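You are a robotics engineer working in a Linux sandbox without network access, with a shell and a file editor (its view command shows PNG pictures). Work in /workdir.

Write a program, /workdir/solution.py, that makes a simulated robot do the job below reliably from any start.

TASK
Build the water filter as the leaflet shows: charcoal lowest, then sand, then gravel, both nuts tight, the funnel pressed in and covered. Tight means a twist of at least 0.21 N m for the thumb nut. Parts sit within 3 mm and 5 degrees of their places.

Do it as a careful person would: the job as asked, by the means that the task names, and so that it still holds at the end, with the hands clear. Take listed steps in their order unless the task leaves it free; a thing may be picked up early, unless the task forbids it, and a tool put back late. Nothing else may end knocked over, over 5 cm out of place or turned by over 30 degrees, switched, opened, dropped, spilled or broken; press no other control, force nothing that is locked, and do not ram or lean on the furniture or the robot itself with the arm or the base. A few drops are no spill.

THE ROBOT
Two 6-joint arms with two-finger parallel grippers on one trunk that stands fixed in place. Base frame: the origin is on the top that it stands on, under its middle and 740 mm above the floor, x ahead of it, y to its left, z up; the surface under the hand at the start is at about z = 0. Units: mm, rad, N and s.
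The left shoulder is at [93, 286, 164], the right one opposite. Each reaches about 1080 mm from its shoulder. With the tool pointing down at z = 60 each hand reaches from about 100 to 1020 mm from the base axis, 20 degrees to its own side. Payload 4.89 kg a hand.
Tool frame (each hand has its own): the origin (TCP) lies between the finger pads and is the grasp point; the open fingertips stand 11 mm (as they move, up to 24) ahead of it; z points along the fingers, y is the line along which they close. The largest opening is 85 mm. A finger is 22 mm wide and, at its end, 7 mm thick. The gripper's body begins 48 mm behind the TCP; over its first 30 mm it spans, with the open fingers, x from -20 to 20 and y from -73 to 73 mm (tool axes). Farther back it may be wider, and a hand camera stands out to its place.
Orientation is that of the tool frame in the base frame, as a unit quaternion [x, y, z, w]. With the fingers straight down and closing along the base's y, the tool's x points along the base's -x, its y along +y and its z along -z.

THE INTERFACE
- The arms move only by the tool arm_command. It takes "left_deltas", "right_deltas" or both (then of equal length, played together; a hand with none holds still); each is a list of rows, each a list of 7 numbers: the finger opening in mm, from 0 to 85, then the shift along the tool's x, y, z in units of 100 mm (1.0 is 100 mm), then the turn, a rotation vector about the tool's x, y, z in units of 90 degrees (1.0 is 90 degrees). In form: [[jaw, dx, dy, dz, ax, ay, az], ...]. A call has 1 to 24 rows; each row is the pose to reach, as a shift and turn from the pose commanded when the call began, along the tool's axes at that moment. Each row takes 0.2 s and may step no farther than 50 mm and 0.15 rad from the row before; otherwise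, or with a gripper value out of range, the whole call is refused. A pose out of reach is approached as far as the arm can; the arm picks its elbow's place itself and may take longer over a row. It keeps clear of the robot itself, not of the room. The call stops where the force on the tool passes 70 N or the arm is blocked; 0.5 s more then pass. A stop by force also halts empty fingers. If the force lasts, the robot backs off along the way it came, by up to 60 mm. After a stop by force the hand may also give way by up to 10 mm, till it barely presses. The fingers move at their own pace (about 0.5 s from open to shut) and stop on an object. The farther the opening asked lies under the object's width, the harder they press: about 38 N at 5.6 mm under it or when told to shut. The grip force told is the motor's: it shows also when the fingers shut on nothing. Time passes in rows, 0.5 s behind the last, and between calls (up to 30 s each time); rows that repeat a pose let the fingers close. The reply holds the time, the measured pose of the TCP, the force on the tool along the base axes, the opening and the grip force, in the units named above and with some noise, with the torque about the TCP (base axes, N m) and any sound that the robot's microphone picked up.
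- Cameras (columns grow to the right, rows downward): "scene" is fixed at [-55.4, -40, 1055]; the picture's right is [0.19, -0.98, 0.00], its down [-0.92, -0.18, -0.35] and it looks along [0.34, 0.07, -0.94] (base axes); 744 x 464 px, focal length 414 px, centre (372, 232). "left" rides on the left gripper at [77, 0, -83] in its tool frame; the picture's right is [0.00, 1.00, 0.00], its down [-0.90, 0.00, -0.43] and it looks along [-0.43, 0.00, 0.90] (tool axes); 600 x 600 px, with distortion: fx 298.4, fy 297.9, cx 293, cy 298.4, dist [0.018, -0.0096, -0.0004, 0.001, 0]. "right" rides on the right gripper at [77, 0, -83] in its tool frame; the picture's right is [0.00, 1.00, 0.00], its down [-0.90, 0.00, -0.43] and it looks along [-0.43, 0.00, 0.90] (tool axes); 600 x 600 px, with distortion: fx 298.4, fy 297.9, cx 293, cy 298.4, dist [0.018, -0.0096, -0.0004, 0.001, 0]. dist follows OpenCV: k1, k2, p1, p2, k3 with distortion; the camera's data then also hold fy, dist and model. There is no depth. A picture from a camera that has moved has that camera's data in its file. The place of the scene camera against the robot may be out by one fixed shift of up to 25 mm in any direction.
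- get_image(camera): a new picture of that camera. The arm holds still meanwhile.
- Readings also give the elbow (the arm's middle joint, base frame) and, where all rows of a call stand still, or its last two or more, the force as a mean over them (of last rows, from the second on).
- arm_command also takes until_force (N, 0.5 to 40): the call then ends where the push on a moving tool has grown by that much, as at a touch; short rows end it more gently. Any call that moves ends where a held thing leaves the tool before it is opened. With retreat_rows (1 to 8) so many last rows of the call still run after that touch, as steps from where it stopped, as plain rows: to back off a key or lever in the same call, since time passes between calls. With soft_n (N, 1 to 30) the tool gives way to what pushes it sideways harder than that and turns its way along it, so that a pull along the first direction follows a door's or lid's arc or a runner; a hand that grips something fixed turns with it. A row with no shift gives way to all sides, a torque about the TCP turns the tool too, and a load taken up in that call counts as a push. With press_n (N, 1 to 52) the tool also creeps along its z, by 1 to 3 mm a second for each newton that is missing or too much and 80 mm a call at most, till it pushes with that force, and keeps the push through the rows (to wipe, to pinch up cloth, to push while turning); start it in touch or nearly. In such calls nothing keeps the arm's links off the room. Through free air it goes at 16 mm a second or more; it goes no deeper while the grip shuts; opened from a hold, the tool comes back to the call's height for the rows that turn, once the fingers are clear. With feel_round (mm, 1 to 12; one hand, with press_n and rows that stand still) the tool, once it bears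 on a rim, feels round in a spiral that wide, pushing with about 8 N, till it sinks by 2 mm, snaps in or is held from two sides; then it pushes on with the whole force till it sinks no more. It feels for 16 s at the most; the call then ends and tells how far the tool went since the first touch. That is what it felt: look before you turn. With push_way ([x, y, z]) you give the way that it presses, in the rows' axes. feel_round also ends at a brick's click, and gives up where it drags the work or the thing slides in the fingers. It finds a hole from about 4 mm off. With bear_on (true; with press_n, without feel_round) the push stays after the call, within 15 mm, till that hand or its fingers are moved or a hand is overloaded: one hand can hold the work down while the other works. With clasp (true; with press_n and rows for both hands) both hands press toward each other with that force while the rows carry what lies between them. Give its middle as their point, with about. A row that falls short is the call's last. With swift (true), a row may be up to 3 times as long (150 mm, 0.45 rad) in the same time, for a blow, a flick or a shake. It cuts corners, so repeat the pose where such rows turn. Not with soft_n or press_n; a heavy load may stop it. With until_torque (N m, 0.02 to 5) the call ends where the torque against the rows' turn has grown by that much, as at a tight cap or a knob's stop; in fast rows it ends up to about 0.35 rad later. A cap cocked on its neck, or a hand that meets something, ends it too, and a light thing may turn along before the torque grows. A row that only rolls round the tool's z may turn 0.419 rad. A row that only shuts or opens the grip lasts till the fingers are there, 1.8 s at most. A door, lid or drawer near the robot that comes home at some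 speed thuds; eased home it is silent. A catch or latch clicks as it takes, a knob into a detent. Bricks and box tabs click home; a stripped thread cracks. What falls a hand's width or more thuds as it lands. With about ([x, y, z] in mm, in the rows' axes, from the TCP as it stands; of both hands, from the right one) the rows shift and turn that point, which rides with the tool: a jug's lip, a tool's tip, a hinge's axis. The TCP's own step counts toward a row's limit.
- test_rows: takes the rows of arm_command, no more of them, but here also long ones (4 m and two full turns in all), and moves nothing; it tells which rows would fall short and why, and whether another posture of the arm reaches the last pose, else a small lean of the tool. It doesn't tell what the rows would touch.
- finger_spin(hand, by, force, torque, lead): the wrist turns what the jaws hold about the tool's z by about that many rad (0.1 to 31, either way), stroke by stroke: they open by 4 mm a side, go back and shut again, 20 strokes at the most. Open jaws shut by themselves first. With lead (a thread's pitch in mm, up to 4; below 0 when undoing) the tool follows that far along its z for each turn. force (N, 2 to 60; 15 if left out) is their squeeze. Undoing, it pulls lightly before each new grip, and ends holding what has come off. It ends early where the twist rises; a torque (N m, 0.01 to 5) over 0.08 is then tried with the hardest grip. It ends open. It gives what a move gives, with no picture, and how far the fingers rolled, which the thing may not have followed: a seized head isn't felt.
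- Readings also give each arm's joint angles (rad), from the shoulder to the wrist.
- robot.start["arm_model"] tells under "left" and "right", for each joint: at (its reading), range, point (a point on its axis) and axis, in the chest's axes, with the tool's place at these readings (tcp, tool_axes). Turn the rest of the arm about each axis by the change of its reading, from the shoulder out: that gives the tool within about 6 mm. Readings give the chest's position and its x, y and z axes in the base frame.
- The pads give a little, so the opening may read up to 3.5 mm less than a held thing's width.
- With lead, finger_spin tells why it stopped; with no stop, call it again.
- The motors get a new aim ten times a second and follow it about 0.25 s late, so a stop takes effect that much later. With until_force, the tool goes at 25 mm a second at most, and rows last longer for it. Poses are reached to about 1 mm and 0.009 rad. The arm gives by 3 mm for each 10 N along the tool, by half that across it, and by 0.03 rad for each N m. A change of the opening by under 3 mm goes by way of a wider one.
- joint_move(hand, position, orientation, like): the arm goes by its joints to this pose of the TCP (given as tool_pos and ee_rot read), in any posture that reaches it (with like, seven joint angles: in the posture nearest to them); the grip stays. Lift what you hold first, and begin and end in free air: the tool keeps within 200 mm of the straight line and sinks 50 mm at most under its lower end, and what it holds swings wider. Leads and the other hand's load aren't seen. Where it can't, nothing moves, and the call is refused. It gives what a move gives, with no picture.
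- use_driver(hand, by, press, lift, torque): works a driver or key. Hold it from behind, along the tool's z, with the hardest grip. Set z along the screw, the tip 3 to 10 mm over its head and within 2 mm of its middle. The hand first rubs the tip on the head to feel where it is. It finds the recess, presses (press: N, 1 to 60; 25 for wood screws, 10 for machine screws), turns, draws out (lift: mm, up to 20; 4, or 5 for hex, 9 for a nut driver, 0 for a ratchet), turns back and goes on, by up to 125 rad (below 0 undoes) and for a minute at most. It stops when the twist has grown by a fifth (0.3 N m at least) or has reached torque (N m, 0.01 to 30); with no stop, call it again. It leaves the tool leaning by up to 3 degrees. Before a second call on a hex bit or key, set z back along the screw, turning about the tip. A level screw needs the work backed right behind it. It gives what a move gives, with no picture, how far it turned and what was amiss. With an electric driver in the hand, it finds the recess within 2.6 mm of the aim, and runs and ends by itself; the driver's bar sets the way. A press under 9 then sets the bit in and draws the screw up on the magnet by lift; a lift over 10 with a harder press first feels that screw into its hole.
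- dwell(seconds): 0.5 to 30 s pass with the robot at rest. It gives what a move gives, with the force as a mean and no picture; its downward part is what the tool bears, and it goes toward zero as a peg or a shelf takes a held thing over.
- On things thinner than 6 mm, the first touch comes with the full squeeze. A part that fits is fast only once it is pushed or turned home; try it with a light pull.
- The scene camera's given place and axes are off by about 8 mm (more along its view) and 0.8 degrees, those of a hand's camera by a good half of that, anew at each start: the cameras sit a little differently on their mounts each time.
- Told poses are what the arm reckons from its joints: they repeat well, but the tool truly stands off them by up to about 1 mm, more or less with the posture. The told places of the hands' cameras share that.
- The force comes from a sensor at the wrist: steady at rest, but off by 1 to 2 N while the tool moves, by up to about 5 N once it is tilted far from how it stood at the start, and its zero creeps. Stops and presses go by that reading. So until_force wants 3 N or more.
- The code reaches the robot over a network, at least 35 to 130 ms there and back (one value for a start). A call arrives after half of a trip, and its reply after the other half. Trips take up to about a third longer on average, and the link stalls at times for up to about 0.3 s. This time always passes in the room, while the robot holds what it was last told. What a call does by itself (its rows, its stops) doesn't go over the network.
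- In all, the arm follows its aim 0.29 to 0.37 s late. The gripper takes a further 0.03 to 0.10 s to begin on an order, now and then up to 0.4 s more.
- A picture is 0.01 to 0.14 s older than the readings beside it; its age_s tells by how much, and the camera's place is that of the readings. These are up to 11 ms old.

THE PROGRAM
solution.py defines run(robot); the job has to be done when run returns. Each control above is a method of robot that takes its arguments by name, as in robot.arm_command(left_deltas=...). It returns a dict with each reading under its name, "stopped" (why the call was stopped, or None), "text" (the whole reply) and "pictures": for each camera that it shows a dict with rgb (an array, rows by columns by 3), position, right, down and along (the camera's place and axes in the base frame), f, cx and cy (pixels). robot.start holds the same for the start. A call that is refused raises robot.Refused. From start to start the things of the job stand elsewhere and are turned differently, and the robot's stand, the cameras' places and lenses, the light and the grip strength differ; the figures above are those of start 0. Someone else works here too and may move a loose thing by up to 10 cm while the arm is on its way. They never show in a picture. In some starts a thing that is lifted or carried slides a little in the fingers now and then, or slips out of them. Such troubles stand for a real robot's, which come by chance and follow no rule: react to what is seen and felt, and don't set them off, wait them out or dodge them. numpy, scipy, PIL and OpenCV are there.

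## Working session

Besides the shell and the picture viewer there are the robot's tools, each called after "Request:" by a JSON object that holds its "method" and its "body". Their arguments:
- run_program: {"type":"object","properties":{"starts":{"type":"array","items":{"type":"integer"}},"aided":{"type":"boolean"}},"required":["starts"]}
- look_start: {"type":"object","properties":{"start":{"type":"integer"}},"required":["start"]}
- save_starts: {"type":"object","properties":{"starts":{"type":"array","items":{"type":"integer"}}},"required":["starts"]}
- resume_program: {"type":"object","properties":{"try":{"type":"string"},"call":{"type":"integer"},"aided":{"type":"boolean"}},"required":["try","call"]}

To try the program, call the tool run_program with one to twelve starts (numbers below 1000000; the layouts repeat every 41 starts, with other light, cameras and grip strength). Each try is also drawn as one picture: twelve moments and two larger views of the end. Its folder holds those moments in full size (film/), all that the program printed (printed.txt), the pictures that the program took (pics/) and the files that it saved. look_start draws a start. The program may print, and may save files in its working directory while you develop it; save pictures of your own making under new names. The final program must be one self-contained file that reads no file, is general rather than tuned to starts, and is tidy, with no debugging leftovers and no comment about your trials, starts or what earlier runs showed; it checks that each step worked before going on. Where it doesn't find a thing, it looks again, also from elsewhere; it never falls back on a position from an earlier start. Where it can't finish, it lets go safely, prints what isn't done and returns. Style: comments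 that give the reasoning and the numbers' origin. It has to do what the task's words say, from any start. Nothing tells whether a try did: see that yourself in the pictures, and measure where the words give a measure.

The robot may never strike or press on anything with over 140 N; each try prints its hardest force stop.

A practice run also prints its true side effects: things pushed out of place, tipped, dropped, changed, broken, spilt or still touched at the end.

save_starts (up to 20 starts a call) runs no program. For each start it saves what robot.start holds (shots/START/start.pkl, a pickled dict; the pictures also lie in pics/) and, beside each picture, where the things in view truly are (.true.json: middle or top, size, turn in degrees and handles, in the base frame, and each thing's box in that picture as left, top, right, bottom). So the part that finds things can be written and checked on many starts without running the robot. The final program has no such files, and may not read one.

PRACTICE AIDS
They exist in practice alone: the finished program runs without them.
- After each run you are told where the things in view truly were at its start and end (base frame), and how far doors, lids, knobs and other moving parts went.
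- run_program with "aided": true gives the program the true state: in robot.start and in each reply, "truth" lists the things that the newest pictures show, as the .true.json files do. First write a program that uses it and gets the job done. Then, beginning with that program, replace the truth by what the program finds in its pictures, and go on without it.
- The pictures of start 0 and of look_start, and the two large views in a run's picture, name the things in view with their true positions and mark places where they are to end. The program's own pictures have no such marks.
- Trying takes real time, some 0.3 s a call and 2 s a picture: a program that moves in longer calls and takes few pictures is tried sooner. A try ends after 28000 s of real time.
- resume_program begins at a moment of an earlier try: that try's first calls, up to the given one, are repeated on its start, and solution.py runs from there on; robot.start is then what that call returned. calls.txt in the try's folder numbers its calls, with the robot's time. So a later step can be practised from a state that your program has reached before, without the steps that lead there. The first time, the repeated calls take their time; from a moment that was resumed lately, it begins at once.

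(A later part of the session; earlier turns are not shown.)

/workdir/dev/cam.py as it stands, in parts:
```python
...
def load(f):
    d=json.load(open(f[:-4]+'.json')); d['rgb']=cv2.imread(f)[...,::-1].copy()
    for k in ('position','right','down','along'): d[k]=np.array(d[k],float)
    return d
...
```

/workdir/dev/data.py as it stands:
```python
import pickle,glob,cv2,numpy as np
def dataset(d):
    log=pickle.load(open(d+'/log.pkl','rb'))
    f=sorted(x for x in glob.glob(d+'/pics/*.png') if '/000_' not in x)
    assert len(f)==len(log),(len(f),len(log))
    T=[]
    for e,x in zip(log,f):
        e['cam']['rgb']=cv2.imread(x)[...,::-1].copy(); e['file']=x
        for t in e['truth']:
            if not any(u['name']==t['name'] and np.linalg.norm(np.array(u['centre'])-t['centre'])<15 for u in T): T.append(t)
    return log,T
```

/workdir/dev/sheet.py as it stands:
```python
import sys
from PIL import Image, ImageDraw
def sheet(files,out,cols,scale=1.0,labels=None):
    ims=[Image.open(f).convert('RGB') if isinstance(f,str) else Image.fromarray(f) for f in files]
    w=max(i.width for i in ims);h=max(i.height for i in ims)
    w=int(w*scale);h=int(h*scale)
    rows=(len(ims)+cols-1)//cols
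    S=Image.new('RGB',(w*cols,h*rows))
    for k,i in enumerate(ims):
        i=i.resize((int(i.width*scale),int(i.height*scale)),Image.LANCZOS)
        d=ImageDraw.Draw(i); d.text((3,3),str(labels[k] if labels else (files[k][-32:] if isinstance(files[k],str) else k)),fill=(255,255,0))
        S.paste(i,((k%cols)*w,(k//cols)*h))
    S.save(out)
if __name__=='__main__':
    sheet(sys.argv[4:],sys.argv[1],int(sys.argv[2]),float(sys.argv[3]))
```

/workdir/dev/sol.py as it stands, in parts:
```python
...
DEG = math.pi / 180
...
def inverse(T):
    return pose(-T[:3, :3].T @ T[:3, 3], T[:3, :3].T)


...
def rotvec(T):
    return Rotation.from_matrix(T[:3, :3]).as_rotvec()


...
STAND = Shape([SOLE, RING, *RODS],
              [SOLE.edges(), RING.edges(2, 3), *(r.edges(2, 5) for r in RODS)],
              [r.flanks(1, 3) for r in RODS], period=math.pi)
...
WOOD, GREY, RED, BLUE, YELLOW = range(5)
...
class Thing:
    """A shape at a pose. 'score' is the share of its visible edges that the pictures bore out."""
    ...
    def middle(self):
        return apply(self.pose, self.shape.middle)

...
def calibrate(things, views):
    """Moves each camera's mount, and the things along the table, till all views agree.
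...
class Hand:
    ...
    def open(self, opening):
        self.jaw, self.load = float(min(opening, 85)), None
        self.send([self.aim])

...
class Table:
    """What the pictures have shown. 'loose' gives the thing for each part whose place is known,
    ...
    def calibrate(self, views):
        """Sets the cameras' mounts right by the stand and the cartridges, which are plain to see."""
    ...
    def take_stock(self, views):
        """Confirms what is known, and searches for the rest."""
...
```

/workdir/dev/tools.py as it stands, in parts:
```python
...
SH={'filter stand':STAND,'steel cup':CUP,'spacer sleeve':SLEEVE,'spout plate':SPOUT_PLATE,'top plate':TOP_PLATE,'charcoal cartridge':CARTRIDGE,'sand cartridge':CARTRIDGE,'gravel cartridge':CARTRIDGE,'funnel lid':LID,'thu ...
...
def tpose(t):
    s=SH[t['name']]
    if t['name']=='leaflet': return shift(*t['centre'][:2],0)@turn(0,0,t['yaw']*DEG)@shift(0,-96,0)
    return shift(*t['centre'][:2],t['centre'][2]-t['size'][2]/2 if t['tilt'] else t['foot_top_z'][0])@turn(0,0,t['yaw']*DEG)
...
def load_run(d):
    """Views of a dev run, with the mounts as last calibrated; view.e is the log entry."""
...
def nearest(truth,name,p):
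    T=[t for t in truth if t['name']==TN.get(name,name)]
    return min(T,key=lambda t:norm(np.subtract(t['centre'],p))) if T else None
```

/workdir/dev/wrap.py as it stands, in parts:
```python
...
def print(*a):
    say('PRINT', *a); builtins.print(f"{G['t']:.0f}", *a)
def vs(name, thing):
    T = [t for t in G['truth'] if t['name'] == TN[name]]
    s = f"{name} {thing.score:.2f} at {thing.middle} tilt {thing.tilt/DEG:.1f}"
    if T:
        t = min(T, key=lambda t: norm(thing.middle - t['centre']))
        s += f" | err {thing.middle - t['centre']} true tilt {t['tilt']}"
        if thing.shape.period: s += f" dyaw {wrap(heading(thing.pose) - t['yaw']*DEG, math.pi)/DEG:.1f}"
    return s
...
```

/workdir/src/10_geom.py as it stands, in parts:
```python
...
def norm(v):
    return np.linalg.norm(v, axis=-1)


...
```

```bash
cd /workdir; cat src/60_job.py
```

```text
# ---------------------------------------------------------------------------------------------
# The job: each part is looked at, gripped, looked at in the hand, built in and looked at again.
# ---------------------------------------------------------------------------------------------

# Where the left hand takes its pictures, as x, y and yaw; the right hand mirrors them. The first
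# six show nearly all of the table from three or more sides, the others its ends and corners.
VIEWPOINTS = (((290, 300, -150), (290, 300, -90), (360, 160, -60), (430, 230, -30), (290, 230, 90),
               (290, 300, 120)),
              ((330, 520, 140), (420, 520, 60), (480, 400, 0), (480, 60, 0), (300, 120, -120),
               (330, 60, -170)))
HOVER = 90.0        # this far behind a grip, the part is in the middle of the hand's picture
LIFT = 35.0         # takes a sleeve off its peg
PITCH = 1.25        # of the rods' M8 thread
TORQUE = 0.3        # the task's 0.21 N m, with a margin for the wrist sensor's errors
TRIES = 12


@dataclass
class Grip:
    hand: Hand
    width: float
    opening: int        # on the way to it
    pose: np.ndarray    # of the tool in the part's frame
    bite: float
    prospect: float = 0


def fouls(part, tool, opening):
    """Whether the hand, at this pose in the part's frame, would pass through the part."""
    return Thing(gripper(opening), tool).distance(part.shape.skin).min() < 0


def bite(part, tool, width):
    """How far the part reaches in between the 22 mm wide pads, at the one that has less of it."""
    x, y, z = apply(inverse(tool), part.shape.skin).T
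    pads = ((abs(x) < 11) & (side * y > width / 2 - 4) for side in (1, -1))
    return min((tip_reach(width) - z[at_pad]).max(initial=0) for at_pad in pads)


def floor_gap(tool, opening):
    return apply(tool, gripper(opening).skin)[:, 2].min()


def best_release(part, held, width):
    """The best tilt at which a part can be let go on the table at the origin, and the tool's pose
    for that. held is the part's pose in the tool's frame. It may fall the last 10 mm."""
    if apply(held, part.shape.middle)[2] < -15:
        return None, None       # It lies back along the hand, and would fall on it.
    closing = unit(held[1, :3] * FLAT)
    for tilt in part.releases:
        attitudes = (turn(*closing * tilt * DEG), turn(*closing * -tilt * DEG))
        tool = min((grounded(part.shape, a) @ a @ inverse(held) for a in attitudes), key=lambda t: t[2, 2])
        lift = max(ROOM - floor_gap(tool, round(width)), 0)
        if tool[2, 2] < -0.15 and lift < 10:
            return tilt, shift(0, 0, lift) @ tool
    return None, None


class Job:
    def __init__(self, robot):
        self.robot = robot
        self.hands = (Hand(robot, 'left', 1), Hand(robot, 'right', -1))
        self.hand = self.hands[0]
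        self.table = Table()
        self.in_doubt = True        # whether things may be other than the last survey showed
        self.fastened, self.failed_grips = set(), []

    # ----- Getting about -----

    def room(self, hand, opening, load=None, but=None):
        other = next(h for h in self.hands if h is not hand)
        return Clearance(hand, other, self.table, opening, load, but)

    def travel(self, goal, opening=None):
        """Takes the hand to the goal. An empty one opens as told once it is clear of things."""
        hand = self.hand
        room = self.room(hand, opening or hand.opening, hand.load)
        way = room.way_to(goal)
        if not way:
            raise Setback('there is no free way')
        if room.opening != hand.opening:
            hand.move(*way[:2])
            hand.jaw, way = float(room.opening), way[2:]
        if room.headroom(goal) > 0:
            hand.move(*way)
            return
        hand.move(*way[:-2])
        if hand.probe(*way[-2:]):
            raise Setback('the hand met something on its way down')

    def park(self):
        self.travel(self.hand.linkage.tool(PARKED))

    def work_with(self, hand):
        if hand is not self.hand:
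            self.park()
            self.hand = hand

    def begin(self):
        """The hands start close over the leaflet: up first, then each to its own side."""
        for hand in self.hands:
            top = hand.over(400 - hand.aim[2, 3])
            hand.move(top, top, downward(450, hand.side * 450, 400))
        self.hand = self.hands[1]
        self.work_with(self.hands[0])

    # ----- Looking -----

    def survey(self, part):
        """Takes stock of the table, and from further places if the part does not turn up."""
        views = []
        for viewpoints in VIEWPOINTS * 2:
            views = views if viewpoints is VIEWPOINTS[1] else []
            self.table.relief = Relief()
            for hand in sorted(self.hands, key=lambda h: h is not self.hand):
                self.work_with(hand)
                for x, y, yaw in viewpoints:
                    self.travel(downward(x, hand.side * y, 330, hand.side * yaw * DEG, -0.25), 85)
                    views.append(hand.look())
            self.table.take_stock(list(views))
            if part in self.table.loose:
                self.in_doubt = False
                return
        raise Lost(f'the {part.name} is not to be seen')

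    def sight_loose(self, part):
        """Looks at a loose part from close by. One picture tells little of its height and tilt, so
        those stay as the survey found them. Returns whether it lies about as it was thought to."""
        table = self.table
        before = table.loose[part]
        yaw = 0.04 if part.shape.period or math.sin(before.tilt) > 0.01 else 0
        views = [self.hand.look()]
        seen = locate(part.shape, [before.pose], views, (4, 4, 0, 0, 0, yaw), table.things(part))
        seen = right_way_round(seen, views)
        # A lost plate must fit better than the parts holder's rails do.
        least = 0.5 if part.shape.period and part in table.taken_from else 0.8 * BELIEVED
        if seen.score < max(0.6 * before.score, least):
            table.doubt(part)
            raise Setback('it is not where it was')
        table.loose[part] = Thing(seen.shape, seen.pose, before.score)
        return norm(seen.middle - before.middle) < 6 and seen.pose[:3, 2] @ before.pose[:3, 2] > 0

    def sight_load(self, part):
        """Sees the held part and the stand in one picture. Returns the stand as seen."""
        hand = self.hand
        view = hand.look()
        # Between the pads a part can only move in their plane, or turn about its round boss.
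        pinch = view.tool @ shift(0, 0, tip_reach(hand.held_width) - 8)
        spin = 0.1 if part.shape.period else 0
        # How deep it sits is known from the grip, and only a long part shows a small tilt.
        tilt = 0.015 if part.shape.reach > 50 else 0
        seen = locate(part.shape, [view.tool @ hand.load.pose], [view], (2.5, 1, 0, 0, tilt, spin), frame=pinch)
        # That it has slid in the fingers is believed only where it fits plainly better.
        slid = locate(part.shape, [seen.pose], [view], (4, 1, 4, 0, 0.04, spin), frame=pinch)
        if slid.score > seen.score + 0.08:
            seen = slid
        if seen.score < 0.8 * BELIEVED:
            raise Setback('it does not lie in the fingers as it should')
        hand.load = Thing(part.shape, inverse(view.tool) @ seen.pose, seen.score)
        return self.table.sight_stand([view], [seen])

    # ----- Taking a part and putting it by -----

    @staticmethod
    def clear_height(part):
        """How far over its place of rest the part is well clear of the rods and of the filter."""
        return max(ROD_TOP - part.seat[1] - part.thread, part.entry) + 28

    def best_seat(self, hand, part, held, width):
        """The room that the hand has at the best of the part's places of rest, and that place.
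        held is the part's pose in the tool's frame. All of the filter stands upright, so the way
        down is nowhere narrower than at its end."""
        if part.thread and angle_between(held[:3, 2], -UP) > 2.5 * DEG:
            return 0, None      # The wrist can only screw it down about the tool's own axis.
        if part.shape.period and width > part.holds[0].width + 5:
            return 0, None      # A plate that is held by its edges hides the stand.
        room, options = self.room(hand, width + 8, but=part), []
        for seat in part.seats(part.thread):
            tool = self.table.stand.pose @ seat @ inverse(held)
            # A hand that leans by over 35 degrees has the stand hidden behind its load.
            if tool[2, 2] > -0.82:
                continue
            stops = tool, tool @ shift(0, 0, -BACK_OFF), shift(0, 0, self.clear_height(part)) @ tool
            gap = room.least_gap(stops)
            risk = max(map(room.risk, stops)) if gap > ROOM else math.inf
            if risk < RISKY:
                options.append((min(gap, 12) - 0.3 * abs(hand.linkage.joints(tool)[5]) - risk / 2, gap, seat))
        return max(options, key=lambda option: option[0])[1:] if options else (0, None)

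    def grips(self, part, thing, holds, leans):
        """The grips that the part's own shape and the ground under it allow, lying as this thing
        does. Each comes with its kind: those of a kind differ only by the turn of a round part."""
        ground = max(thing.skin[:, 2].min(), 0) if part.shape.period == 0 else 0
        for hold, lean in itertools.product(holds, leans):
            # A part that lies may roll, and its place is less sure.
            opening = round(min(hold.width + (14 if thing.tilt < 35 * DEG else 24), 85))
            for spin in hold.spins:
                tool = thing.pose @ hold.grip(spin, lean * DEG)
                lift = max(ground + 1.2 - floor_gap(tool, round(hold.width)), 0)
                grip = inverse(thing.pose) @ shift(0, 0, lift) @ tool
                if tool[2, 2] > -0.4 or lift > 12 or fouls(part, grip, round(hold.width + 14)):
                    continue
                depth = bite(part, grip, hold.width)
                for hand in self.hands if depth > 2 else ():
                    kind = hand, hold, lean, spin * part.shape.period
                    yield Grip(hand, hold.width, opening, grip, depth), kind

    def prospect(self, part, thing, grip):
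        """What a grip is worth for what comes after it: over 0 if the part can go straight to its
        seat, less if it must be put by first, and under -20 if that brings it no nearer to upright."""
        gap = self.best_seat(grip.hand, part, inverse(grip.pose), grip.width)[0]
        if gap:
            # A camera that looks along a plate sees little of the stand past it.
            return 6 + 2 * min(gap, 10) - 4 * (part.shape.period > 0 and abs(grip.pose[0, 0]) > 0.85)
        tilt = best_release(part, inverse(grip.pose), grip.width)[0]
        if tilt is None:
            return -math.inf
        return -6 * part.releases.index(tilt) - 20 * (tilt > max(thing.tilt / DEG - 20, 0))

    def can_leave(self, part, thing, grip):
        """Whether the hand can get to the grip, and away again with the part."""
        tool = thing.pose @ grip.pose
        empty = self.room(grip.hand, grip.opening)
        laden = self.room(grip.hand, grip.width, Thing(part.shape, inverse(grip.pose)), but=part)
        return (empty.way_out(tool @ shift(0, 0, -HOVER)) is not None
                and laden.way_out(shift(0, 0, LIFT) @ tool) is not None)

    def plan_grip(self, part, thing):
        """The best grip for the part, lying as this thing does, or None. One along its axis will
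        mostly do; leaning ones reach a part that is hemmed in, and turn over one that has fallen."""
        options, prospects = [], {}
        for holds, leans in ((part.holds[:1], [0]), (part.holds, range(-180, 180, 15))):
            for grip, kind in self.grips(part, thing, holds, leans):
                hand, tool = grip.hand, thing.pose @ grip.pose
                room = self.room(hand, grip.opening, but=part)
                gap = room.least_gap(tool @ shift(0, 0, -back) for back in (0, HOVER / 2, HOVER))
                risk = room.risk(tool) if gap > ROOM else math.inf
                if risk > RISKY:
                    continue
                if kind not in prospects:
                    prospects[kind] = self.prospect(part, thing, grip)
                grip.prospect = prospects[kind]
                risk += 8 * sum(alike(tool, failed, 0.4, 10) for failed in self.failed_grips)
                # Other things being equal: a good hold, the hand at work, joints at ease, little lean.
                _, _, elbow, _, _, roll = hand.linkage.joints(tool)
                ease = (4 * (grip.width == part.holds[0].width) + 2 * min(grip.bite, 5.5) + 2 * (hand is self.hand)
                        - 0.3 * abs(roll) - 10 * max(1.2 - elbow, 0)
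                        - 4 * tool[2, 2] - 7 * angle_between(grip.pose[:3, 2], -UP))
                if grip.prospect > -math.inf:
                    options.append((grip.prospect + min(gap, 12) - risk + ease, risk, grip))
            options.sort(key=lambda option: -option[0])
            _, risk, grip = next((o for o in options[:40] if self.can_leave(part, thing, o[2])), (0, 0, None))
            if grip and grip.prospect > 0 and risk < 2:
                break
        return grip

    def grasp(self, part):
        table = self.table
        for _ in range(3):
            grip = self.plan_grip(part, table.loose[part])
            if not grip:
                table.doubt(part)
                raise Setback('no hand can grip it where it lies')
            self.work_with(grip.hand)
            self.travel(table.loose[part].pose @ grip.pose @ shift(0, 0, -HOVER), grip.opening)
            if self.sight_loose(part):
                break
        else:
            raise Setback('it does not stay in one place')
        hand, tool = self.hand, table.loose[part].pose @ grip.pose
        # To get enough of a low boss or a plate's edge, the fingertips feel for the face or the table under it.
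        boss = fouls(part, grip.pose @ shift(0, 0, 4), grip.opening)
        feel = 5 if boss or part.shape.period else 0
        hand.move(tool @ shift(0, 0, 15 - HOVER))
        if hand.probe(tool @ shift(0, 0, -6)) or hand.probe(tool @ shift(0, 0, feel), step=1.0):
            # They come forward as they shut, so they first draw back by that much.
            forward = tip_reach(grip.width) - tip_reach(grip.opening)
            down = floor_gap(hand.aim, grip.opening) - floor_gap(hand.aim, round(grip.width))
            hand.move(hand.aim @ shift(0, 0, -forward - 0.5) if boss else hand.over(down + 0.5))
        short = -(inverse(tool) @ hand.aim)[2, 3]
        if short > 7 or not hand.shut(grip.width):
            hand.let_go(grip.opening)
            self.failed_grips.append(tool)
            table.doubt(part)
            raise Setback('the fingers did not get hold of it')
        table.lifted_from[part] = table.loose[part].pose
        table.take(part)
        hand.load = Thing(part.shape, shift(0, 0, 0 if boss else short) @ inverse(grip.pose))

    def lift(self):
        """No part weighs half of 10 N, so a greater pull means that it is caught."""
        hand = self.hand
        if hand.probe(hand.over(LIFT), force=10):
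            hand.let_go(hand.held_width + 8)
            raise Setback('it does not come free')

    def free_spots(self, part, release):
        """Tool poses that put the held part on a free place, the nearest to the table's middle first."""
        hand, relief = self.hand, self.table.relief
        room = self.room(hand, min(hand.held_width + 14, 85), hand.load)
        places, space = relief.free_places(room.things)
        worth = np.minimum(space - part.shape.reach, 35) - 0.15 * norm(places - (300, 0, 0))
        for k, place in enumerate(places[np.argsort(-worth)[:1200:12]]):
            options = []
            # Of the turns that do equally well, each place takes another.
            for spin in np.roll(SPINS, 5 * k):
                tool = pose(place) @ turn(0, 0, spin) @ release
                gap = room.least_gap((tool, shift(0, 0, 50) @ tool, tool @ shift(0, 0, -BACK_OFF)))
                if gap > 2 * ROOM and room.risk(tool) < 2 and relief.depth(apply(tool, hand.load.skin)).max() < 1:
                    options.append((min(gap, 15) - room.risk(tool), tool))
            if options:
                yield max(options, key=lambda option: option[0])[1]

    def set_down(self, part):
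        """Puts the held part by, upright if the grip allows, and where the next grip will get on."""
        hand, table = self.hand, self.table
        tilt, release = best_release(part, hand.load.pose, hand.held_width)
        if release is None:
            tilt, release = 180, grounded(part.shape, downward(0, 0, 0) @ hand.load.pose) @ downward(0, 0, 0)
        upright = tilt < 180 and tilt not in part.tilts

        def lying(tool):
            thing = Thing(part.shape, tool @ hand.load.pose)
            attitude = swing(thing.pose[:3, 2], UP) @ thing.pose if upright else thing.pose
            return Thing(part.shape, shift(*thing.middle[:2], 0) @ grounded(part.shape, attitude) @ attitude, SURE)

        def gets_on(tool):
            grip = self.plan_grip(part, lying(tool))
            return grip and grip.prospect > (0 if upright else -20)

        room = self.room(hand, hand.opening, hand.load)
        spots, again = itertools.tee(itertools.islice(self.free_spots(part, release), 10))
        tool = next((spot for spot in itertools.chain(filter(gets_on, spots), again)
                     if room.way_to(shift(0, 0, 50) @ spot)), None)
        if tool is None:
            raise Setback('there is no free place to put it')
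        self.travel(shift(0, 0, 50) @ tool)
        thing = lying(tool)
        self.put_down(50)
        table.loose[part] = thing
        # What is let go at a tilt topples, and a plate may tip over its boss.
        if tilt or part.shape.period:
            table.take(part)

    def put_down(self, height):
        """Lowers the load till it rests, about this far down, and lets go."""
        hand = self.hand
        if not hand.probe(hand.over(10 - height)):
            hand.probe(hand.over(-20), step=1.5)
        hand.let_go(hand.held_width + 14)

    # ----- Building it in -----

    def insert(self, part):
        """Lowers the held part to its place of rest. Returns False if the grip won't do for that."""
        hand, table, clear = self.hand, self.table, self.clear_height(part)

        def over(height):
            return stand.pose @ shift(0, 0, height) @ seat @ inverse(hand.load.pose)

        # On the way the stand may be moved, or the part turn in the fingers: then plan anew.
        for _ in range(4):
            stand, seat = table.stand, self.best_seat(hand, part, hand.load.pose, hand.held_width)[1]
            if seat is None:
                return False
            self.travel(over(clear))
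            stand = self.sight_load(part)
            if alike(over(clear), hand.aim, 0.04, 8) and self.room(hand, hand.opening + 8).gap(over(0)) > ROOM:
                break
        else:
            return False
        hand.move(over(clear - 10))
        if hand.probe(over(part.entry + 8)):
            raise Setback('it met something over its seat')
        for spiral in (4, 6, 8):
            stand = self.sight_load(part)
            hand.move(over(part.entry + 4), step=5)
            if self.lower(part, stand.pose @ seat, spiral):
                return True
            hand.move(hand.over(over(part.entry + 8)[2, 3] - hand.aim[2, 3]), step=10)
        raise Setback('it will not go into its seat')

    def lower(self, part, rest, spiral):
        """Straight down, feeling round for the way in wherever it sticks. Returns whether it is home."""
        hand = self.hand

        def height():
            return (inverse(rest) @ hand.aim @ hand.load.pose)[2, 3]

        for _ in range(4):
            # Slowly where it meets the filter and where it comes home; on the rods it may rub.
            for level, step, force in ((part.entry - 6, 1.5, 4), (9, 5, 12), (-10, 1.5, 5)):
                if level < height() - 1 and hand.probe(hand.over(level - height()), step=step, force=force):
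                    break
            else:
                raise Setback('nothing bears it in its seat')
            # A plain push comes first: to feel round where it is already in would drag the stand.
            stuck = height()
            if stuck > 2:
                hand.press(8)
            if height() < min(0.45 * part.entry, 5):
                return True
            if height() > stuck - 4 and hand.press(8, feel_round=spiral) and height() < min(part.entry - 2, 6):
                return True
            if height() > stuck - 2:
                break
        return False

    def tighten(self, part):
        """A call screws the nut down by 4 mm at most; the fingertips keep that far over the plate."""
        hand = self.hand
        for _ in range(5):
            room = hand.aim[2, 3] - tip_reach(hand.held_width) - part.seat[1]
            if room < 5 and not hand.load:
                hand.move(hand.over(5 - room))
            if hand.screw(TORQUE, PITCH):
                return
        raise Setback('it does not come tight')

    def press_in(self):
        """Presses the funnel home, tries it with a light pull, and presses once more."""
        hand = self.hand
        for force in (18, 28):
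            hand.press(force)
            holds = hand.probe(hand.over(5), step=0.6)
            hand.press(force)
            if holds:
                return
        raise Setback('it does not stay in')

    def inspect(self, part):
        """Checks by a picture that a part which was let go sits in its seat."""
        table, view = self.table, self.hand.look()
        place = table.sight_stand([view], [Thing(part.shape, table.stand.pose @ part.seats()[0])]).pose
        expected = Thing(part.shape, place @ part.seats()[0])
        seen = fit(expected, [view], (2, 2, 3, 0.04, 0.04, 0), table.things(), (6, 3, 2, 1.5))
        # A sleeve's mirroring sides tell its place less well, but on its rod it can't be far out.
        allowed = 8 if part.shape is SLEEVE else 4
        if seen.score < 0.8 * BELIEVED or norm(seen.middle - expected.middle) > allowed or seen.tilt > 5 * DEG:
            raise Setback('it does not sit right')

    def advance(self, part):
        """Takes the part a step toward its seat. Returns whether it is built in."""
        height = self.table.height_in_seat(part)
        to_fasten = part.thread or part.shape is FUNNEL
        if abs(height) < 3 and (part in self.fastened or not to_fasten):
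            self.table.take(part)
            return True
        self.grasp(part)
        if not -3 < height < part.thread + 3:
            self.fastened.discard(part)
            self.lift()
            if not self.insert(part):
                self.set_down(part)
                return False
        if part.thread:
            self.tighten(part)
        elif to_fasten:
            self.press_in()
        self.fastened.add(part)
        self.hand.let_go(max(self.hand.jaw, self.hand.held_width + 8))
        self.inspect(part)
        return True

    def install(self, part):
        for _ in range(TRIES):
            try:
                if self.hand.load:
                    self.set_down(part)
                if self.in_doubt or part not in self.table.loose:
                    self.survey(part)
                if self.advance(part):
                    self.table.build_in(part)
                    return True
            except (Setback, self.robot.Refused) as setback:
                print(f'{part.name}: {setback}')
                self.in_doubt = True
            except Lost as loss:
                print(loss)
                break
        return False

    def finish(self):
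        """Lets go of what is still held, where it comes to rest, and takes the hand away."""
        if self.hand.load:
            self.put_down(self.hand.aim[2, 3])
        self.park()


def run(robot):
    job = Job(robot)
    try:
        job.begin()
        for part in PARTS:
            if not job.install(part):
                break
        job.finish()
    except (Setback, robot.Refused) as setback:
        print(f'The arms stay where they are: {setback}')
    left = [part.name for part in PARTS if part not in job.table.seated]
    print(f'Not done: {", ".join(left)}' if left else 'The filter is built.')
```

View /workdir/runs/023_start33/pics/000_scene.png

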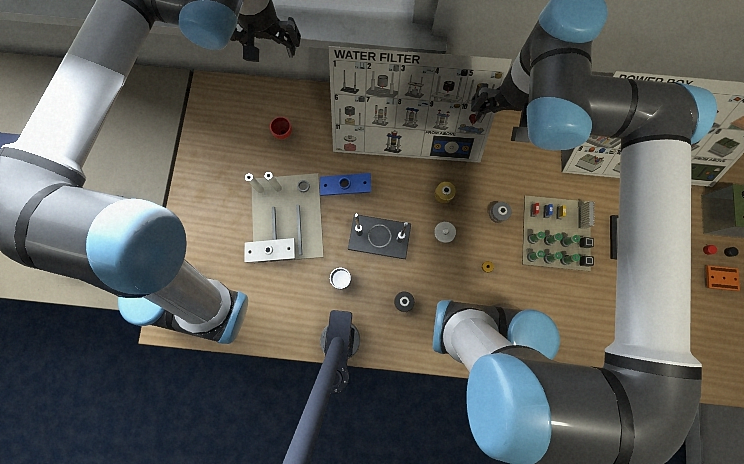

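```bash
cd /workdir; python3 -c "
from PIL import Image
ims=[Image.open(f'runs/023_start33/pics/{n}.png') for n in ['013_left','018_left','023_left','027_left','032_left','037_left']]
W=Image.new('RGB',(1500,1000))
for i,m in enumerate(ims): W.paste(m.resize((500,500)),(i%3*500,i//3*500))
W.save('view/a.png')"; cat dev/t9.py; cat dev/tools.py
```

```text
"""t9.py run [max]: offline surveys on logged pictures; prints the candidates for lost parts"""
from tools import *
import sol
np.set_printoptions(precision=1,suppress=True,linewidth=200)
run=sys.argv[1]
def report(tb,T,only=None):
    out=[]
    for p,f in tb.loose.items():
        if only and p.name not in only: continue
        t=nearest(T,p.name,f.middle); e=f.middle-t['centre'] if t else np.ones(3)*999
        bad=norm(e)>3.5 or abs(f.tilt/DEG-t['tilt'])>4
        out.append(f"{p.name.replace('first ','').replace('second ','')} {f.score:.2f}"+(f" !{f.middle} err{e} tilt {f.tilt/DEG:.0f}/{t and t['tilt']}" if bad else f" t{t['tilt']:.0f}"))
    print(run,'; '.join(out))
log,V=load_run(run); S=[V[i] for i in range(12)]; T=[t for v in S for t in v.e['truth']]
for v in S: v.lens.mount=v.lens.told
firsts=[i for i in range(12,len(log)) if log[i]['tag'].startswith('survey') and not log[i-1]['tag'].startswith('survey')][:int(sys.argv[2]) if sys.argv[2:] else 99]
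if os.environ.get("ONLY"): firsts=[int(x) for x in os.environ["ONLY"].split()]
t0=time.time(); tb=Table(); tb.take_stock(S); FIRST=dict(tb.loose); report(tb,T); print('   n',len(tb.loose),'cpu',round(time.time()-t0))
_d=sol.distinct
def distinct(t,o=()):
    r=_d(t,o); sol.LAST=r; return r
sol.distinct=distinct
_sf=Table.search_for
def sf(self,part,count,views):
    r=_sf(self,part,count,views); print('      cands',part.name,[(round(float(t.score),2),t.middle.round().tolist(),round(t.tilt/DEG)) for t in sol.LAST[:4]]); return r
Table.search_for=sf
for i in firsts:
    S=[V[k] for k in range(i,i+12)]; e=S[0].e; T=[t for v in S for t in v.e['truth']]
    tb.seated=[NAMED[n] for n in e['seated']]; tb.stand=Thing(filter_shape(len(tb.seated)),e['stand'])
    tb.loose={NAMED[n]:Thing(NAMED[n].shape,P) for n,P in e['loose'].items()}
    miss=[p.name for p in PARTS if p not in tb.seated and p not in tb.loose]
    tb.taken_from={NAMED[n]:P for n,P in e['taken'].items()}; tb.lifted_from={NAMED[n]:P for n,P in e.get('lifted',e['taken']).items()}
    t0=time.time(); tb.take_stock(S); print('  resurvey',i,miss,'cpu',round(time.time()-t0),'n',len(tb.loose)+len(tb.seated)); report(tb,T,miss)
import sys; sys.path.insert(0,'/workdir/dev')
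import pickle,glob,time,re,json,os
from sol import *
from data import dataset
from sheet import sheet
SH={'filter stand':STAND,'steel cup':CUP,'spacer sleeve':SLEEVE,'spout plate':SPOUT_PLATE,'top plate':TOP_PLATE,'charcoal cartridge':CARTRIDGE,'sand cartridge':CARTRIDGE,'gravel cartridge':CARTRIDGE,'funnel lid':LID,'thumb nut':NUT,'funnel':FUNNEL}
def lenses(start):
    d=pickle.load(open(f'/workdir/shots/{start}/start.pkl','rb')); L={}
    for h in ('left','right'):
        L[h]=Lens(d['pictures'][h],pose(d[h+'_tool_pos'],Rotation.from_matrix(np.array(d['arm_model'][h]['tool_axes']).T).as_matrix()))
    return L
def load_set(d):
    log,T=dataset(d); L=lenses(int(d.split('start')[-1]))
    V=[View(L[e['hand']],e['cam'],85) for e in log]
    for v,e in zip(V,log): v.tag=e['tag']; v.hand=e['hand']
    return L,V,T
def tpose(t):
    s=SH[t['name']]
    if t['name']=='leaflet': return shift(*t['centre'][:2],0)@turn(0,0,t['yaw']*DEG)@shift(0,-96,0)
    return shift(*t['centre'][:2],t['centre'][2]-t['size'][2]/2 if t['tilt'] else t['foot_top_z'][0])@turn(0,0,t['yaw']*DEG)
def crop(view,things,centre,size,px=300,others=()):
    c=view.pixels(np.array(centre,float)); d=apply(inverse(view.camera),np.array(centre,float))[2]
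    s=px/(size*298/d)
    M=np.array([[s,0,px/2-s*c[0]],[0,s,px/2-s*c[1]]])
    im=cv2.warpAffine(view.rgb,M,(px,px),flags=cv2.INTER_CUBIC)
    im=(255*np.clip(im/np.percentile(im,99.5),0,1)**0.8).astype(np.uint8)
    for t in things:
        p,_=visible_edges(t,view,others)
        for q in view.pixels(apply(t.pose,p)):
            q=M@[*q,1]; cv2.circle(im,(int(round(q[0])),int(round(q[1]))),1,(0,255,0),-1)
    return im
def load_run(d):
    """Views of a dev run, with the mounts as last calibrated; view.e is the log entry."""
    if not os.path.isdir(d): d=glob.glob(f'/workdir/runs/{d}')[0]
    log=pickle.load(open(d+'/log.pkl','rb')); f=sorted((x for x in glob.glob(d+'/pics/*.png') if '/000_' not in x),key=lambda x:int(os.path.basename(x).split('_')[0]))
    assert len(f)>=len(log),(len(f),len(log))
    L={}
    class Lazy(dict):
        def __missing__(s,i):
            e=log[i]; cam=dict(e['cam'],rgb=cv2.imread(f[i])[...,::-1].copy()); h=e['hand']
            if h not in L:
                L[h]=Lens(cam,camera_pose(cam)@inverse(e['told'])); L[h].mount=[x for x in log if x['hand']==h][-1]['mount']
            v=View(L[h],cam,e['width']); v.e=e; v.i=i; s[i]=v; return v
    V=Lazy()
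    for i in range(12): V[i]
    return log,V
TN = {'cup':'steel cup','spout plate':'spout plate','charcoal':'charcoal cartridge','sand':'sand cartridge','gravel':'gravel cartridge','first sleeve':'spacer sleeve','second sleeve':'spacer sleeve','top plate':'top plate','first nut':'thumb nut','second nut':'thumb nut','funnel':'funnel','lid':'funnel lid','stand':'filter stand'}
def nearest(truth,name,p):
    T=[t for t in truth if t['name']==TN.get(name,name)]
    return min(T,key=lambda t:norm(np.subtract(t['centre'],p))) if T else None
```

View /workdir/view/a.png

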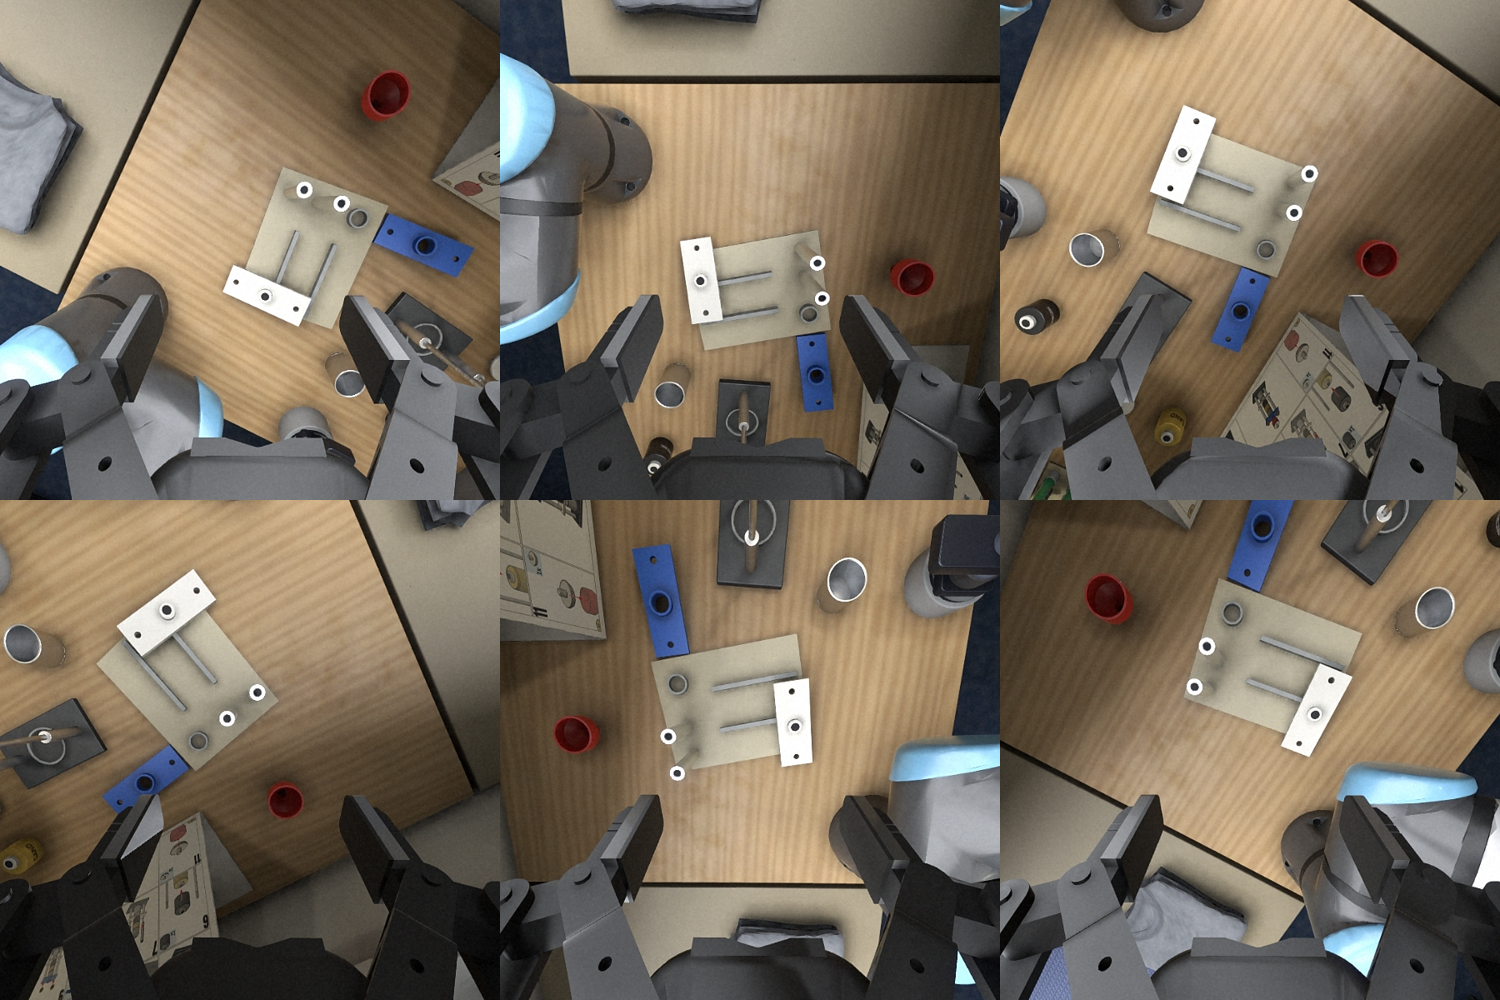

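```bash
cd /workdir/dev; cat > t43.py <<'EOF'
from tools import *
import sol
np.set_printoptions(precision=1,suppress=True,linewidth=200)
run=sys.argv[1]
log,V=load_run(run); S=[V[i] for i in range(12)]; T=[t for v in S for t in v.e['truth']]
L={v.e['hand']:v.lens for v in S}
for h,l in L.items():
    d=inverse(l.told)@l.mount; print(h,'run',d[:3,3],rotvec(d)/DEG)
# truth-based mounts
seen={}
for t in T: seen[(t['name'],tuple(np.round(np.array(t['centre'])/10)))]=t
marks=[(Thing(SH[t['name']],tpose(t)),{'funnel':RED,'sand cartridge':YELLOW,'top plate':BLUE}.get(t['name'],GREY)) for t in seen.values() if t['name'] in SH and t['tilt']<1 and t['name'] not in('spacer sleeve','thumb nut','funnel lid')]
for l in L.values(): l.mount=l.told
for k in range(3): marks=calibrate(marks,S)
for h,l in L.items():
    d=inverse(l.told)@l.mount; print(h,'truth-seeded',d[:3,3],rotvec(d)/DEG)
for l in L.values(): l.mount=l.told
tb=Table()
_fit=sol.fit
_c=sol.calibrate
def cal(things,views):
    def f(thing,vs,slack,*a,**k):
        r=_fit(thing,vs,slack,*a,**k); print('  ',vs[0].i,'stand' if thing.shape is STAND else 'cart',thing.middle.round(),'%.2f'%r.score); return r
    sol.fit=f; r=_c(things,views); sol.fit=_fit
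    for h,l in L.items():
        d=inverse(l.told)@l.mount; print(h,d[:3,3],rotvec(d)/DEG)
    return r
sol.calibrate=cal
tb.calibrate(S)
EOF
python3 t43.py 023_start33
```

```text
left run [-1.7 -7.3 -6.2] [ 0.  -0.  -1.3]
right run [ 0.7  0.1 -6.2] [0.3 0.4 0.2]
left truth-seeded [-2.1  0.1 -0.2] [-0.1 -0.2 -0.3]
right truth-seeded [ 0.2  0.2 -5.6] [0.4 0.5 0.1]
   3 cart [284. -69. 112.] 0.45
   7 cart [284. -73. 112.] 0.44
   8 cart [286. -77. 112.] 0.42
   9 cart [290. -77. 112.] 0.39
   10 cart [276. -79. 112.] 0.42
   11 cart [276. -79. 112.] 0.41
   6 cart [ 420. -240.   21.] 0.69
   7 cart [ 424. -240.   21.] 0.75
   8 cart [ 426. -240.   21.] 0.76
   9 cart [ 426. -244.   21.] 0.76
   10 cart [ 418. -244.   21.] 0.74
   11 cart [ 414. -242.   21.] 0.60
   6 cart [ 380. -391.   21.] 0.55
   7 cart [ 384. -393.   21.] 0.59
   8 cart [ 384. -393.   21.] 0.60
   9 cart [ 386. -397.   21.] 0.58
   10 cart [ 376. -397.   21.] 0.65
   11 cart [ 374. -395.   21.] 0.60
   2 cart [ 116. -149.   21.] 0.78
   6 cart [ 114. -151.   21.] 0.75
   8 cart [ 122. -155.   21.] 0.63
   9 cart [ 124. -159.   21.] 0.60
   10 cart [ 112. -159.   21.] 0.67
   11 cart [ 110. -157.   21.] 0.71
left [-3.3 -5.3 -6.1] [ 0.1  0.1 -1.1]
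right [ 1.3  0.4 -6.1] [0.4 0.3 0.2]
   3 cart [282. -74. 112.] 0.58
   7 cart [282. -74. 112.] 0.50
   8 cart [280. -74. 112.] 0.50
   9 cart [282. -74. 112.] 0.45
   10 cart [280. -74. 112.] 0.49
   11 cart [280. -74. 112.] 0.47
   6 cart [ 420. -242.   21.] 0.77
   7 cart [ 422. -242.   21.] 0.77
   8 cart [ 422. -240.   21.] 0.81
   9 cart [ 420. -242.   21.] 0.80
   10 cart [ 422. -242.   21.] 0.77
   11 cart [ 422. -240.   21.] 0.65
   6 cart [ 380. -399.   21.] 0.63
   7 cart [ 380. -397.   21.] 0.65
   8 cart [ 380. -397.   21.] 0.66
   9 cart [ 380. -397.   21.] 0.65
   10 cart [ 380. -397.   21.] 0.69
   11 cart [ 380. -397.   21.] 0.68
   2 cart [ 114. -154.   21.] 0.84
   6 cart [ 114. -154.   21.] 0.79
   8 cart [ 114. -154.   21.] 0.73
   9 cart [ 114. -154.   21.] 0.75
   10 cart [ 114. -154.   21.] 0.72
   11 cart [ 114. -154.   21.] 0.77
left [-1.7 -7.3 -6.2] [ 0.  -0.  -1.3]
right [ 0.7  0.1 -6.2] [0.3 0.4 0.2]
```

```bash
cd /workdir; ls runs | tr '\n' ' '; echo; ls runs/*/log.pkl | wc -l; cd dev; cat > t44.py <<'EOF'
import json,glob,collections
F=collections.defaultdict(list)
for s in range(40):
    seen={}
    for f in glob.glob(f'/workdir/shots/{s}/pics/*.true.json'):
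        d=json.load(open(f)); d=d if isinstance(d,list) else d.get('things',d)
        for t in d: seen[(t['name'],tuple(round(c/10) for c in t['centre']))]=t
    for t in seen.values():
        if t['name'] in('steel cup','funnel','spout plate','top plate','sand cartridge','charcoal cartridge','gravel cartridge','funnel lid','thumb nut'):
            F[t['name']].append((round(t['centre'][2]),round(t['tilt'])))
for k,v in F.items(): print(k,collections.Counter(v).most_common())
EOF
python3 t44.py
```

```text
002_start1 004_start2 005_start2 006_start2 007_start2 008_start35 009_start35 010_start0 010_start12 010_start13 010_start22 010_start25 010_start7 011_start31 012_start0 012_start12 012_start2 012_start22 013_start0 013_start2 013_start22 014_start0 014_start16 014_start18 014_start2 014_start21 014_start23 014_start25 014_start28 014_start3 014_start34 014_start35 014_start7 015_start25 016_start25 017_start1 017_start10 017_start11 017_start16 017_start37 017_start39 017_start4 017_start5 017_start6 017_start7 017_start8 017_start9 018_start1 019_start1 019_start10 019_start11 019_start16 019_start37 019_start39 019_start4 019_start5 019_start6 019_start7 019_start8 019_start9 020_start12 020_start13 020_start14 020_start9 021_start12 021_start13 021_start14 021_start15 021_start16 021_start17 021_start22 021_start7 022_start19 022_start20 022_start24 022_start26 022_start27 022_start29 022_start48 022_start57 023_start30 023_start31 023_start32 023_start33 023_start36 023_start38 023_start78 023_start80 
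80
steel cup [((26, 0), 40)]
spout plate [((12, 0), 22), ((12, 7), 2), ((18, 12), 2), ((20, 0), 1), ((20, 2), 1), ((12, 21), 1), ((17, 5), 1), ((17, 0), 1), ((13, 22), 1), ((17, 25), 1), ((13, 12), 1), ((18, 29), 1), ((17, 4), 1), ((17, 10), 1), ((15, 15), 1), ((19, 12), 1)]
top plate [((10, 0), 10), ((27, 0), 8), ((20, 9), 3), ((19, 7), 2), ((21, 9), 2), ((13, 3), 2), ((13, 6), 1), ((12, 6), 1), ((25, 12), 1), ((19, 23), 1), ((12, 5), 1), ((15, 0), 1), ((18, 20), 1), ((19, 12), 1), ((25, 17), 1), ((23, 17), 1), ((24, 11), 1), ((25, 15), 1), ((24, 12), 1)]
charcoal cartridge [((22, 0), 40)]
sand cartridge [((22, 0), 40)]
gravel cartridge [((22, 0), 38)]
funnel lid [((14, 0), 38)]
thumb nut [((8, 0), 76)]
funnel [((26, 0), 27), ((31, 0), 8), ((22, 62), 1), ((32, 5), 1), ((22, 61), 1)]
```

```bash
cd /workdir/dev; cat > t45.py <<'EOF'
"""t45.py tag runs...: first survey offline; one line each"""
from tools import *
import sol
np.set_printoptions(precision=1,suppress=True,linewidth=200)
for run in sys.argv[2:]:
    try:
        log,V=load_run(run); S=[V[i] for i in range(12)]; T=[t for v in S for t in v.e['truth']]
    except Exception as e: print(run,'skip',repr(e)[:50]); continue
    for v in S: v.lens.mount=v.lens.told
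    t0=time.time(); tb=Table(); tb.take_stock(S)
    E={p.name:norm(f.middle-nearest(T,p.name,f.middle)['centre']) for p,f in tb.loose.items()}
    sc={p.name:f.score for p,f in tb.loose.items()}
    L={v.e['hand']:inverse(v.lens.told)@v.lens.mount for v in S}
    w=max(E,key=E.get); m=min(sc,key=sc.get)
    print(f"{run:12} n {len(E)} mean {np.mean(list(sc.values())):.3f} min {sc[m]:.2f} {m[:7]:7} err {np.median(list(E.values())):.1f} max {E[w]:.1f} {w[:7]:7} cpu {time.time()-t0:.0f}",*[f"{d[:3,3]}{rotvec(d)/DEG}" for d in L.values()],flush=True)
EOF
./build.sh; cp sol.py /tmp/sol_old.py
A="014_start0 018_start1 014_start2 014_start3 019_start4 019_start5 019_start6 021_start7 019_start8 020_start9 019_start10 019_start11 021_start12 021_start13 021_start14 021_start15 021_start16 021_start17 014_start18 022_start19 022_start20"
B="014_start21 021_start22 014_start23 022_start24 016_start25 022_start26 022_start27 014_start28 022_start29 023_start30 023_start31 023_start32 023_start33 014_start34 014_start35 023_start36 019_start37 023_start38 019_start39 022_start48 022_start57 023_start78 023_start80"
echo "$A" > A.txt; echo "$B" > B.txt
export OMP_NUM_THREADS=1 OPENBLAS_NUM_THREADS=1
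(python3 t45.py old $A > /tmp/oldA.txt 2>&1 &) ; (python3 t45.py old $B > /tmp/oldB.txt 2>&1 &); sleep 20; cat ed.py; cat ../src/10_geom.py | sed -n 1,104p
```

```text
def sub(f,a,b,n=1):
    f='/workdir/src/'+f; s=open(f).read(); assert s.count(a)>=1,(f,a); assert n==0 or s.count(a)==n,(f,a,s.count(a)); open(f,'w').write(s.replace(a,b))
def between(f,a,b,new):
    f='/workdir/src/'+f; s=open(f).read(); i=s.index(a); j=s.index(b,i); open(f,'w').write(s[:i]+new+s[j:])
G,SH,VI,RO,HA,RM,JO='10_geom.py','20_shapes.py','30_vision.py','40_robot.py','45_hand.py','50_room.py','60_job.py'
"""Builds the water filter: cup, spout plate, charcoal, sand, gravel, two sleeves, top plate, two
nuts, funnel and lid, in the leaflet's order.

The hand cameras survey the table, and models of the parts are fitted to the edges in the pictures.
Each part is then gripped, seen in the hand together with the stand, lowered by touch and checked
by a further picture. After any mishap the table is surveyed again and the part is taken from
where it then lies.
"""
import copy
import itertools
import math
from dataclasses import dataclass
from functools import cached_property, lru_cache

import cv2
import numpy as np
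from scipy import ndimage
from scipy.optimize import least_squares
from scipy.spatial.transform import Rotation

# ---------------------------------------------------------------------------------------------
# Poses are 4 x 4 matrices; lengths are in mm and angles in rad.
# ---------------------------------------------------------------------------------------------

UP, FLAT = np.array([(0.0, 0.0, 1.0), (1.0, 1.0, 0.0)])
DEG = math.pi / 180


def pose(position=(0, 0, 0), rotation=None):
    T = np.eye(4)
    T[:3, 3] = position
    if rotation is not None:
        T[:3, :3] = rotation
    return T


def shift(x, y, z):
    return pose((x, y, z))


def turn(x, y, z):
    """The pose that turns by the rotation vector (x, y, z)."""
    return pose(rotation=cv2.Rodrigues(np.array([x, y, z], float))[0])


def inverse(T):
    return pose(-T[:3, :3].T @ T[:3, 3], T[:3, :3].T)


def apply(T, points):
    return np.asarray(points) @ T[:3, :3].T + T[:3, 3]


def rotvec(T):
    return Rotation.from_matrix(T[:3, :3]).as_rotvec()


def twist(v):
    """The pose for a shift v[:3] and a rotation vector v[3:]."""
    return shift(*v[:3]) @ turn(*v[3:])


def twists(vectors):
    poses = np.tile(np.eye(4), (len(vectors), 1, 1))
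    poses[:, :3, 3], poses[:, :3, :3] = vectors[:, :3], Rotation.from_rotvec(vectors[:, 3:]).as_matrix()
    return poses


def norm(v):
    return np.linalg.norm(v, axis=-1)


def unit(v):
    return v / np.maximum(norm(v), 1e-9)[..., None]


def angle_between(a, b):
    return math.acos(np.clip(unit(np.asarray(a)) @ unit(np.asarray(b)), -1, 1))


def heading(T):
    return math.atan2(T[1, 0], T[0, 0])


def wrap(angle, period=2 * math.pi):
    return (angle + period / 2) % period - period / 2


def swing(a, b):
    """The smallest turn that takes direction a to direction b."""
    axis = np.cross(a, b)
    return turn(*unit(axis) * angle_between(a, b))


def alike(a, b, angle, distance):
    """Whether two poses agree to about this angle and distance."""
    return np.allclose(a, b, 0, (angle, angle, angle, distance))


def downward(x, y, z, yaw=0.0, lean=0.0):
    """A tool that points down; its camera looks toward yaw, and lean tips the fingers that way."""
    return shift(x, y, z) @ turn(0, 0, yaw) @ turn(0, math.pi - lean, 0)
```

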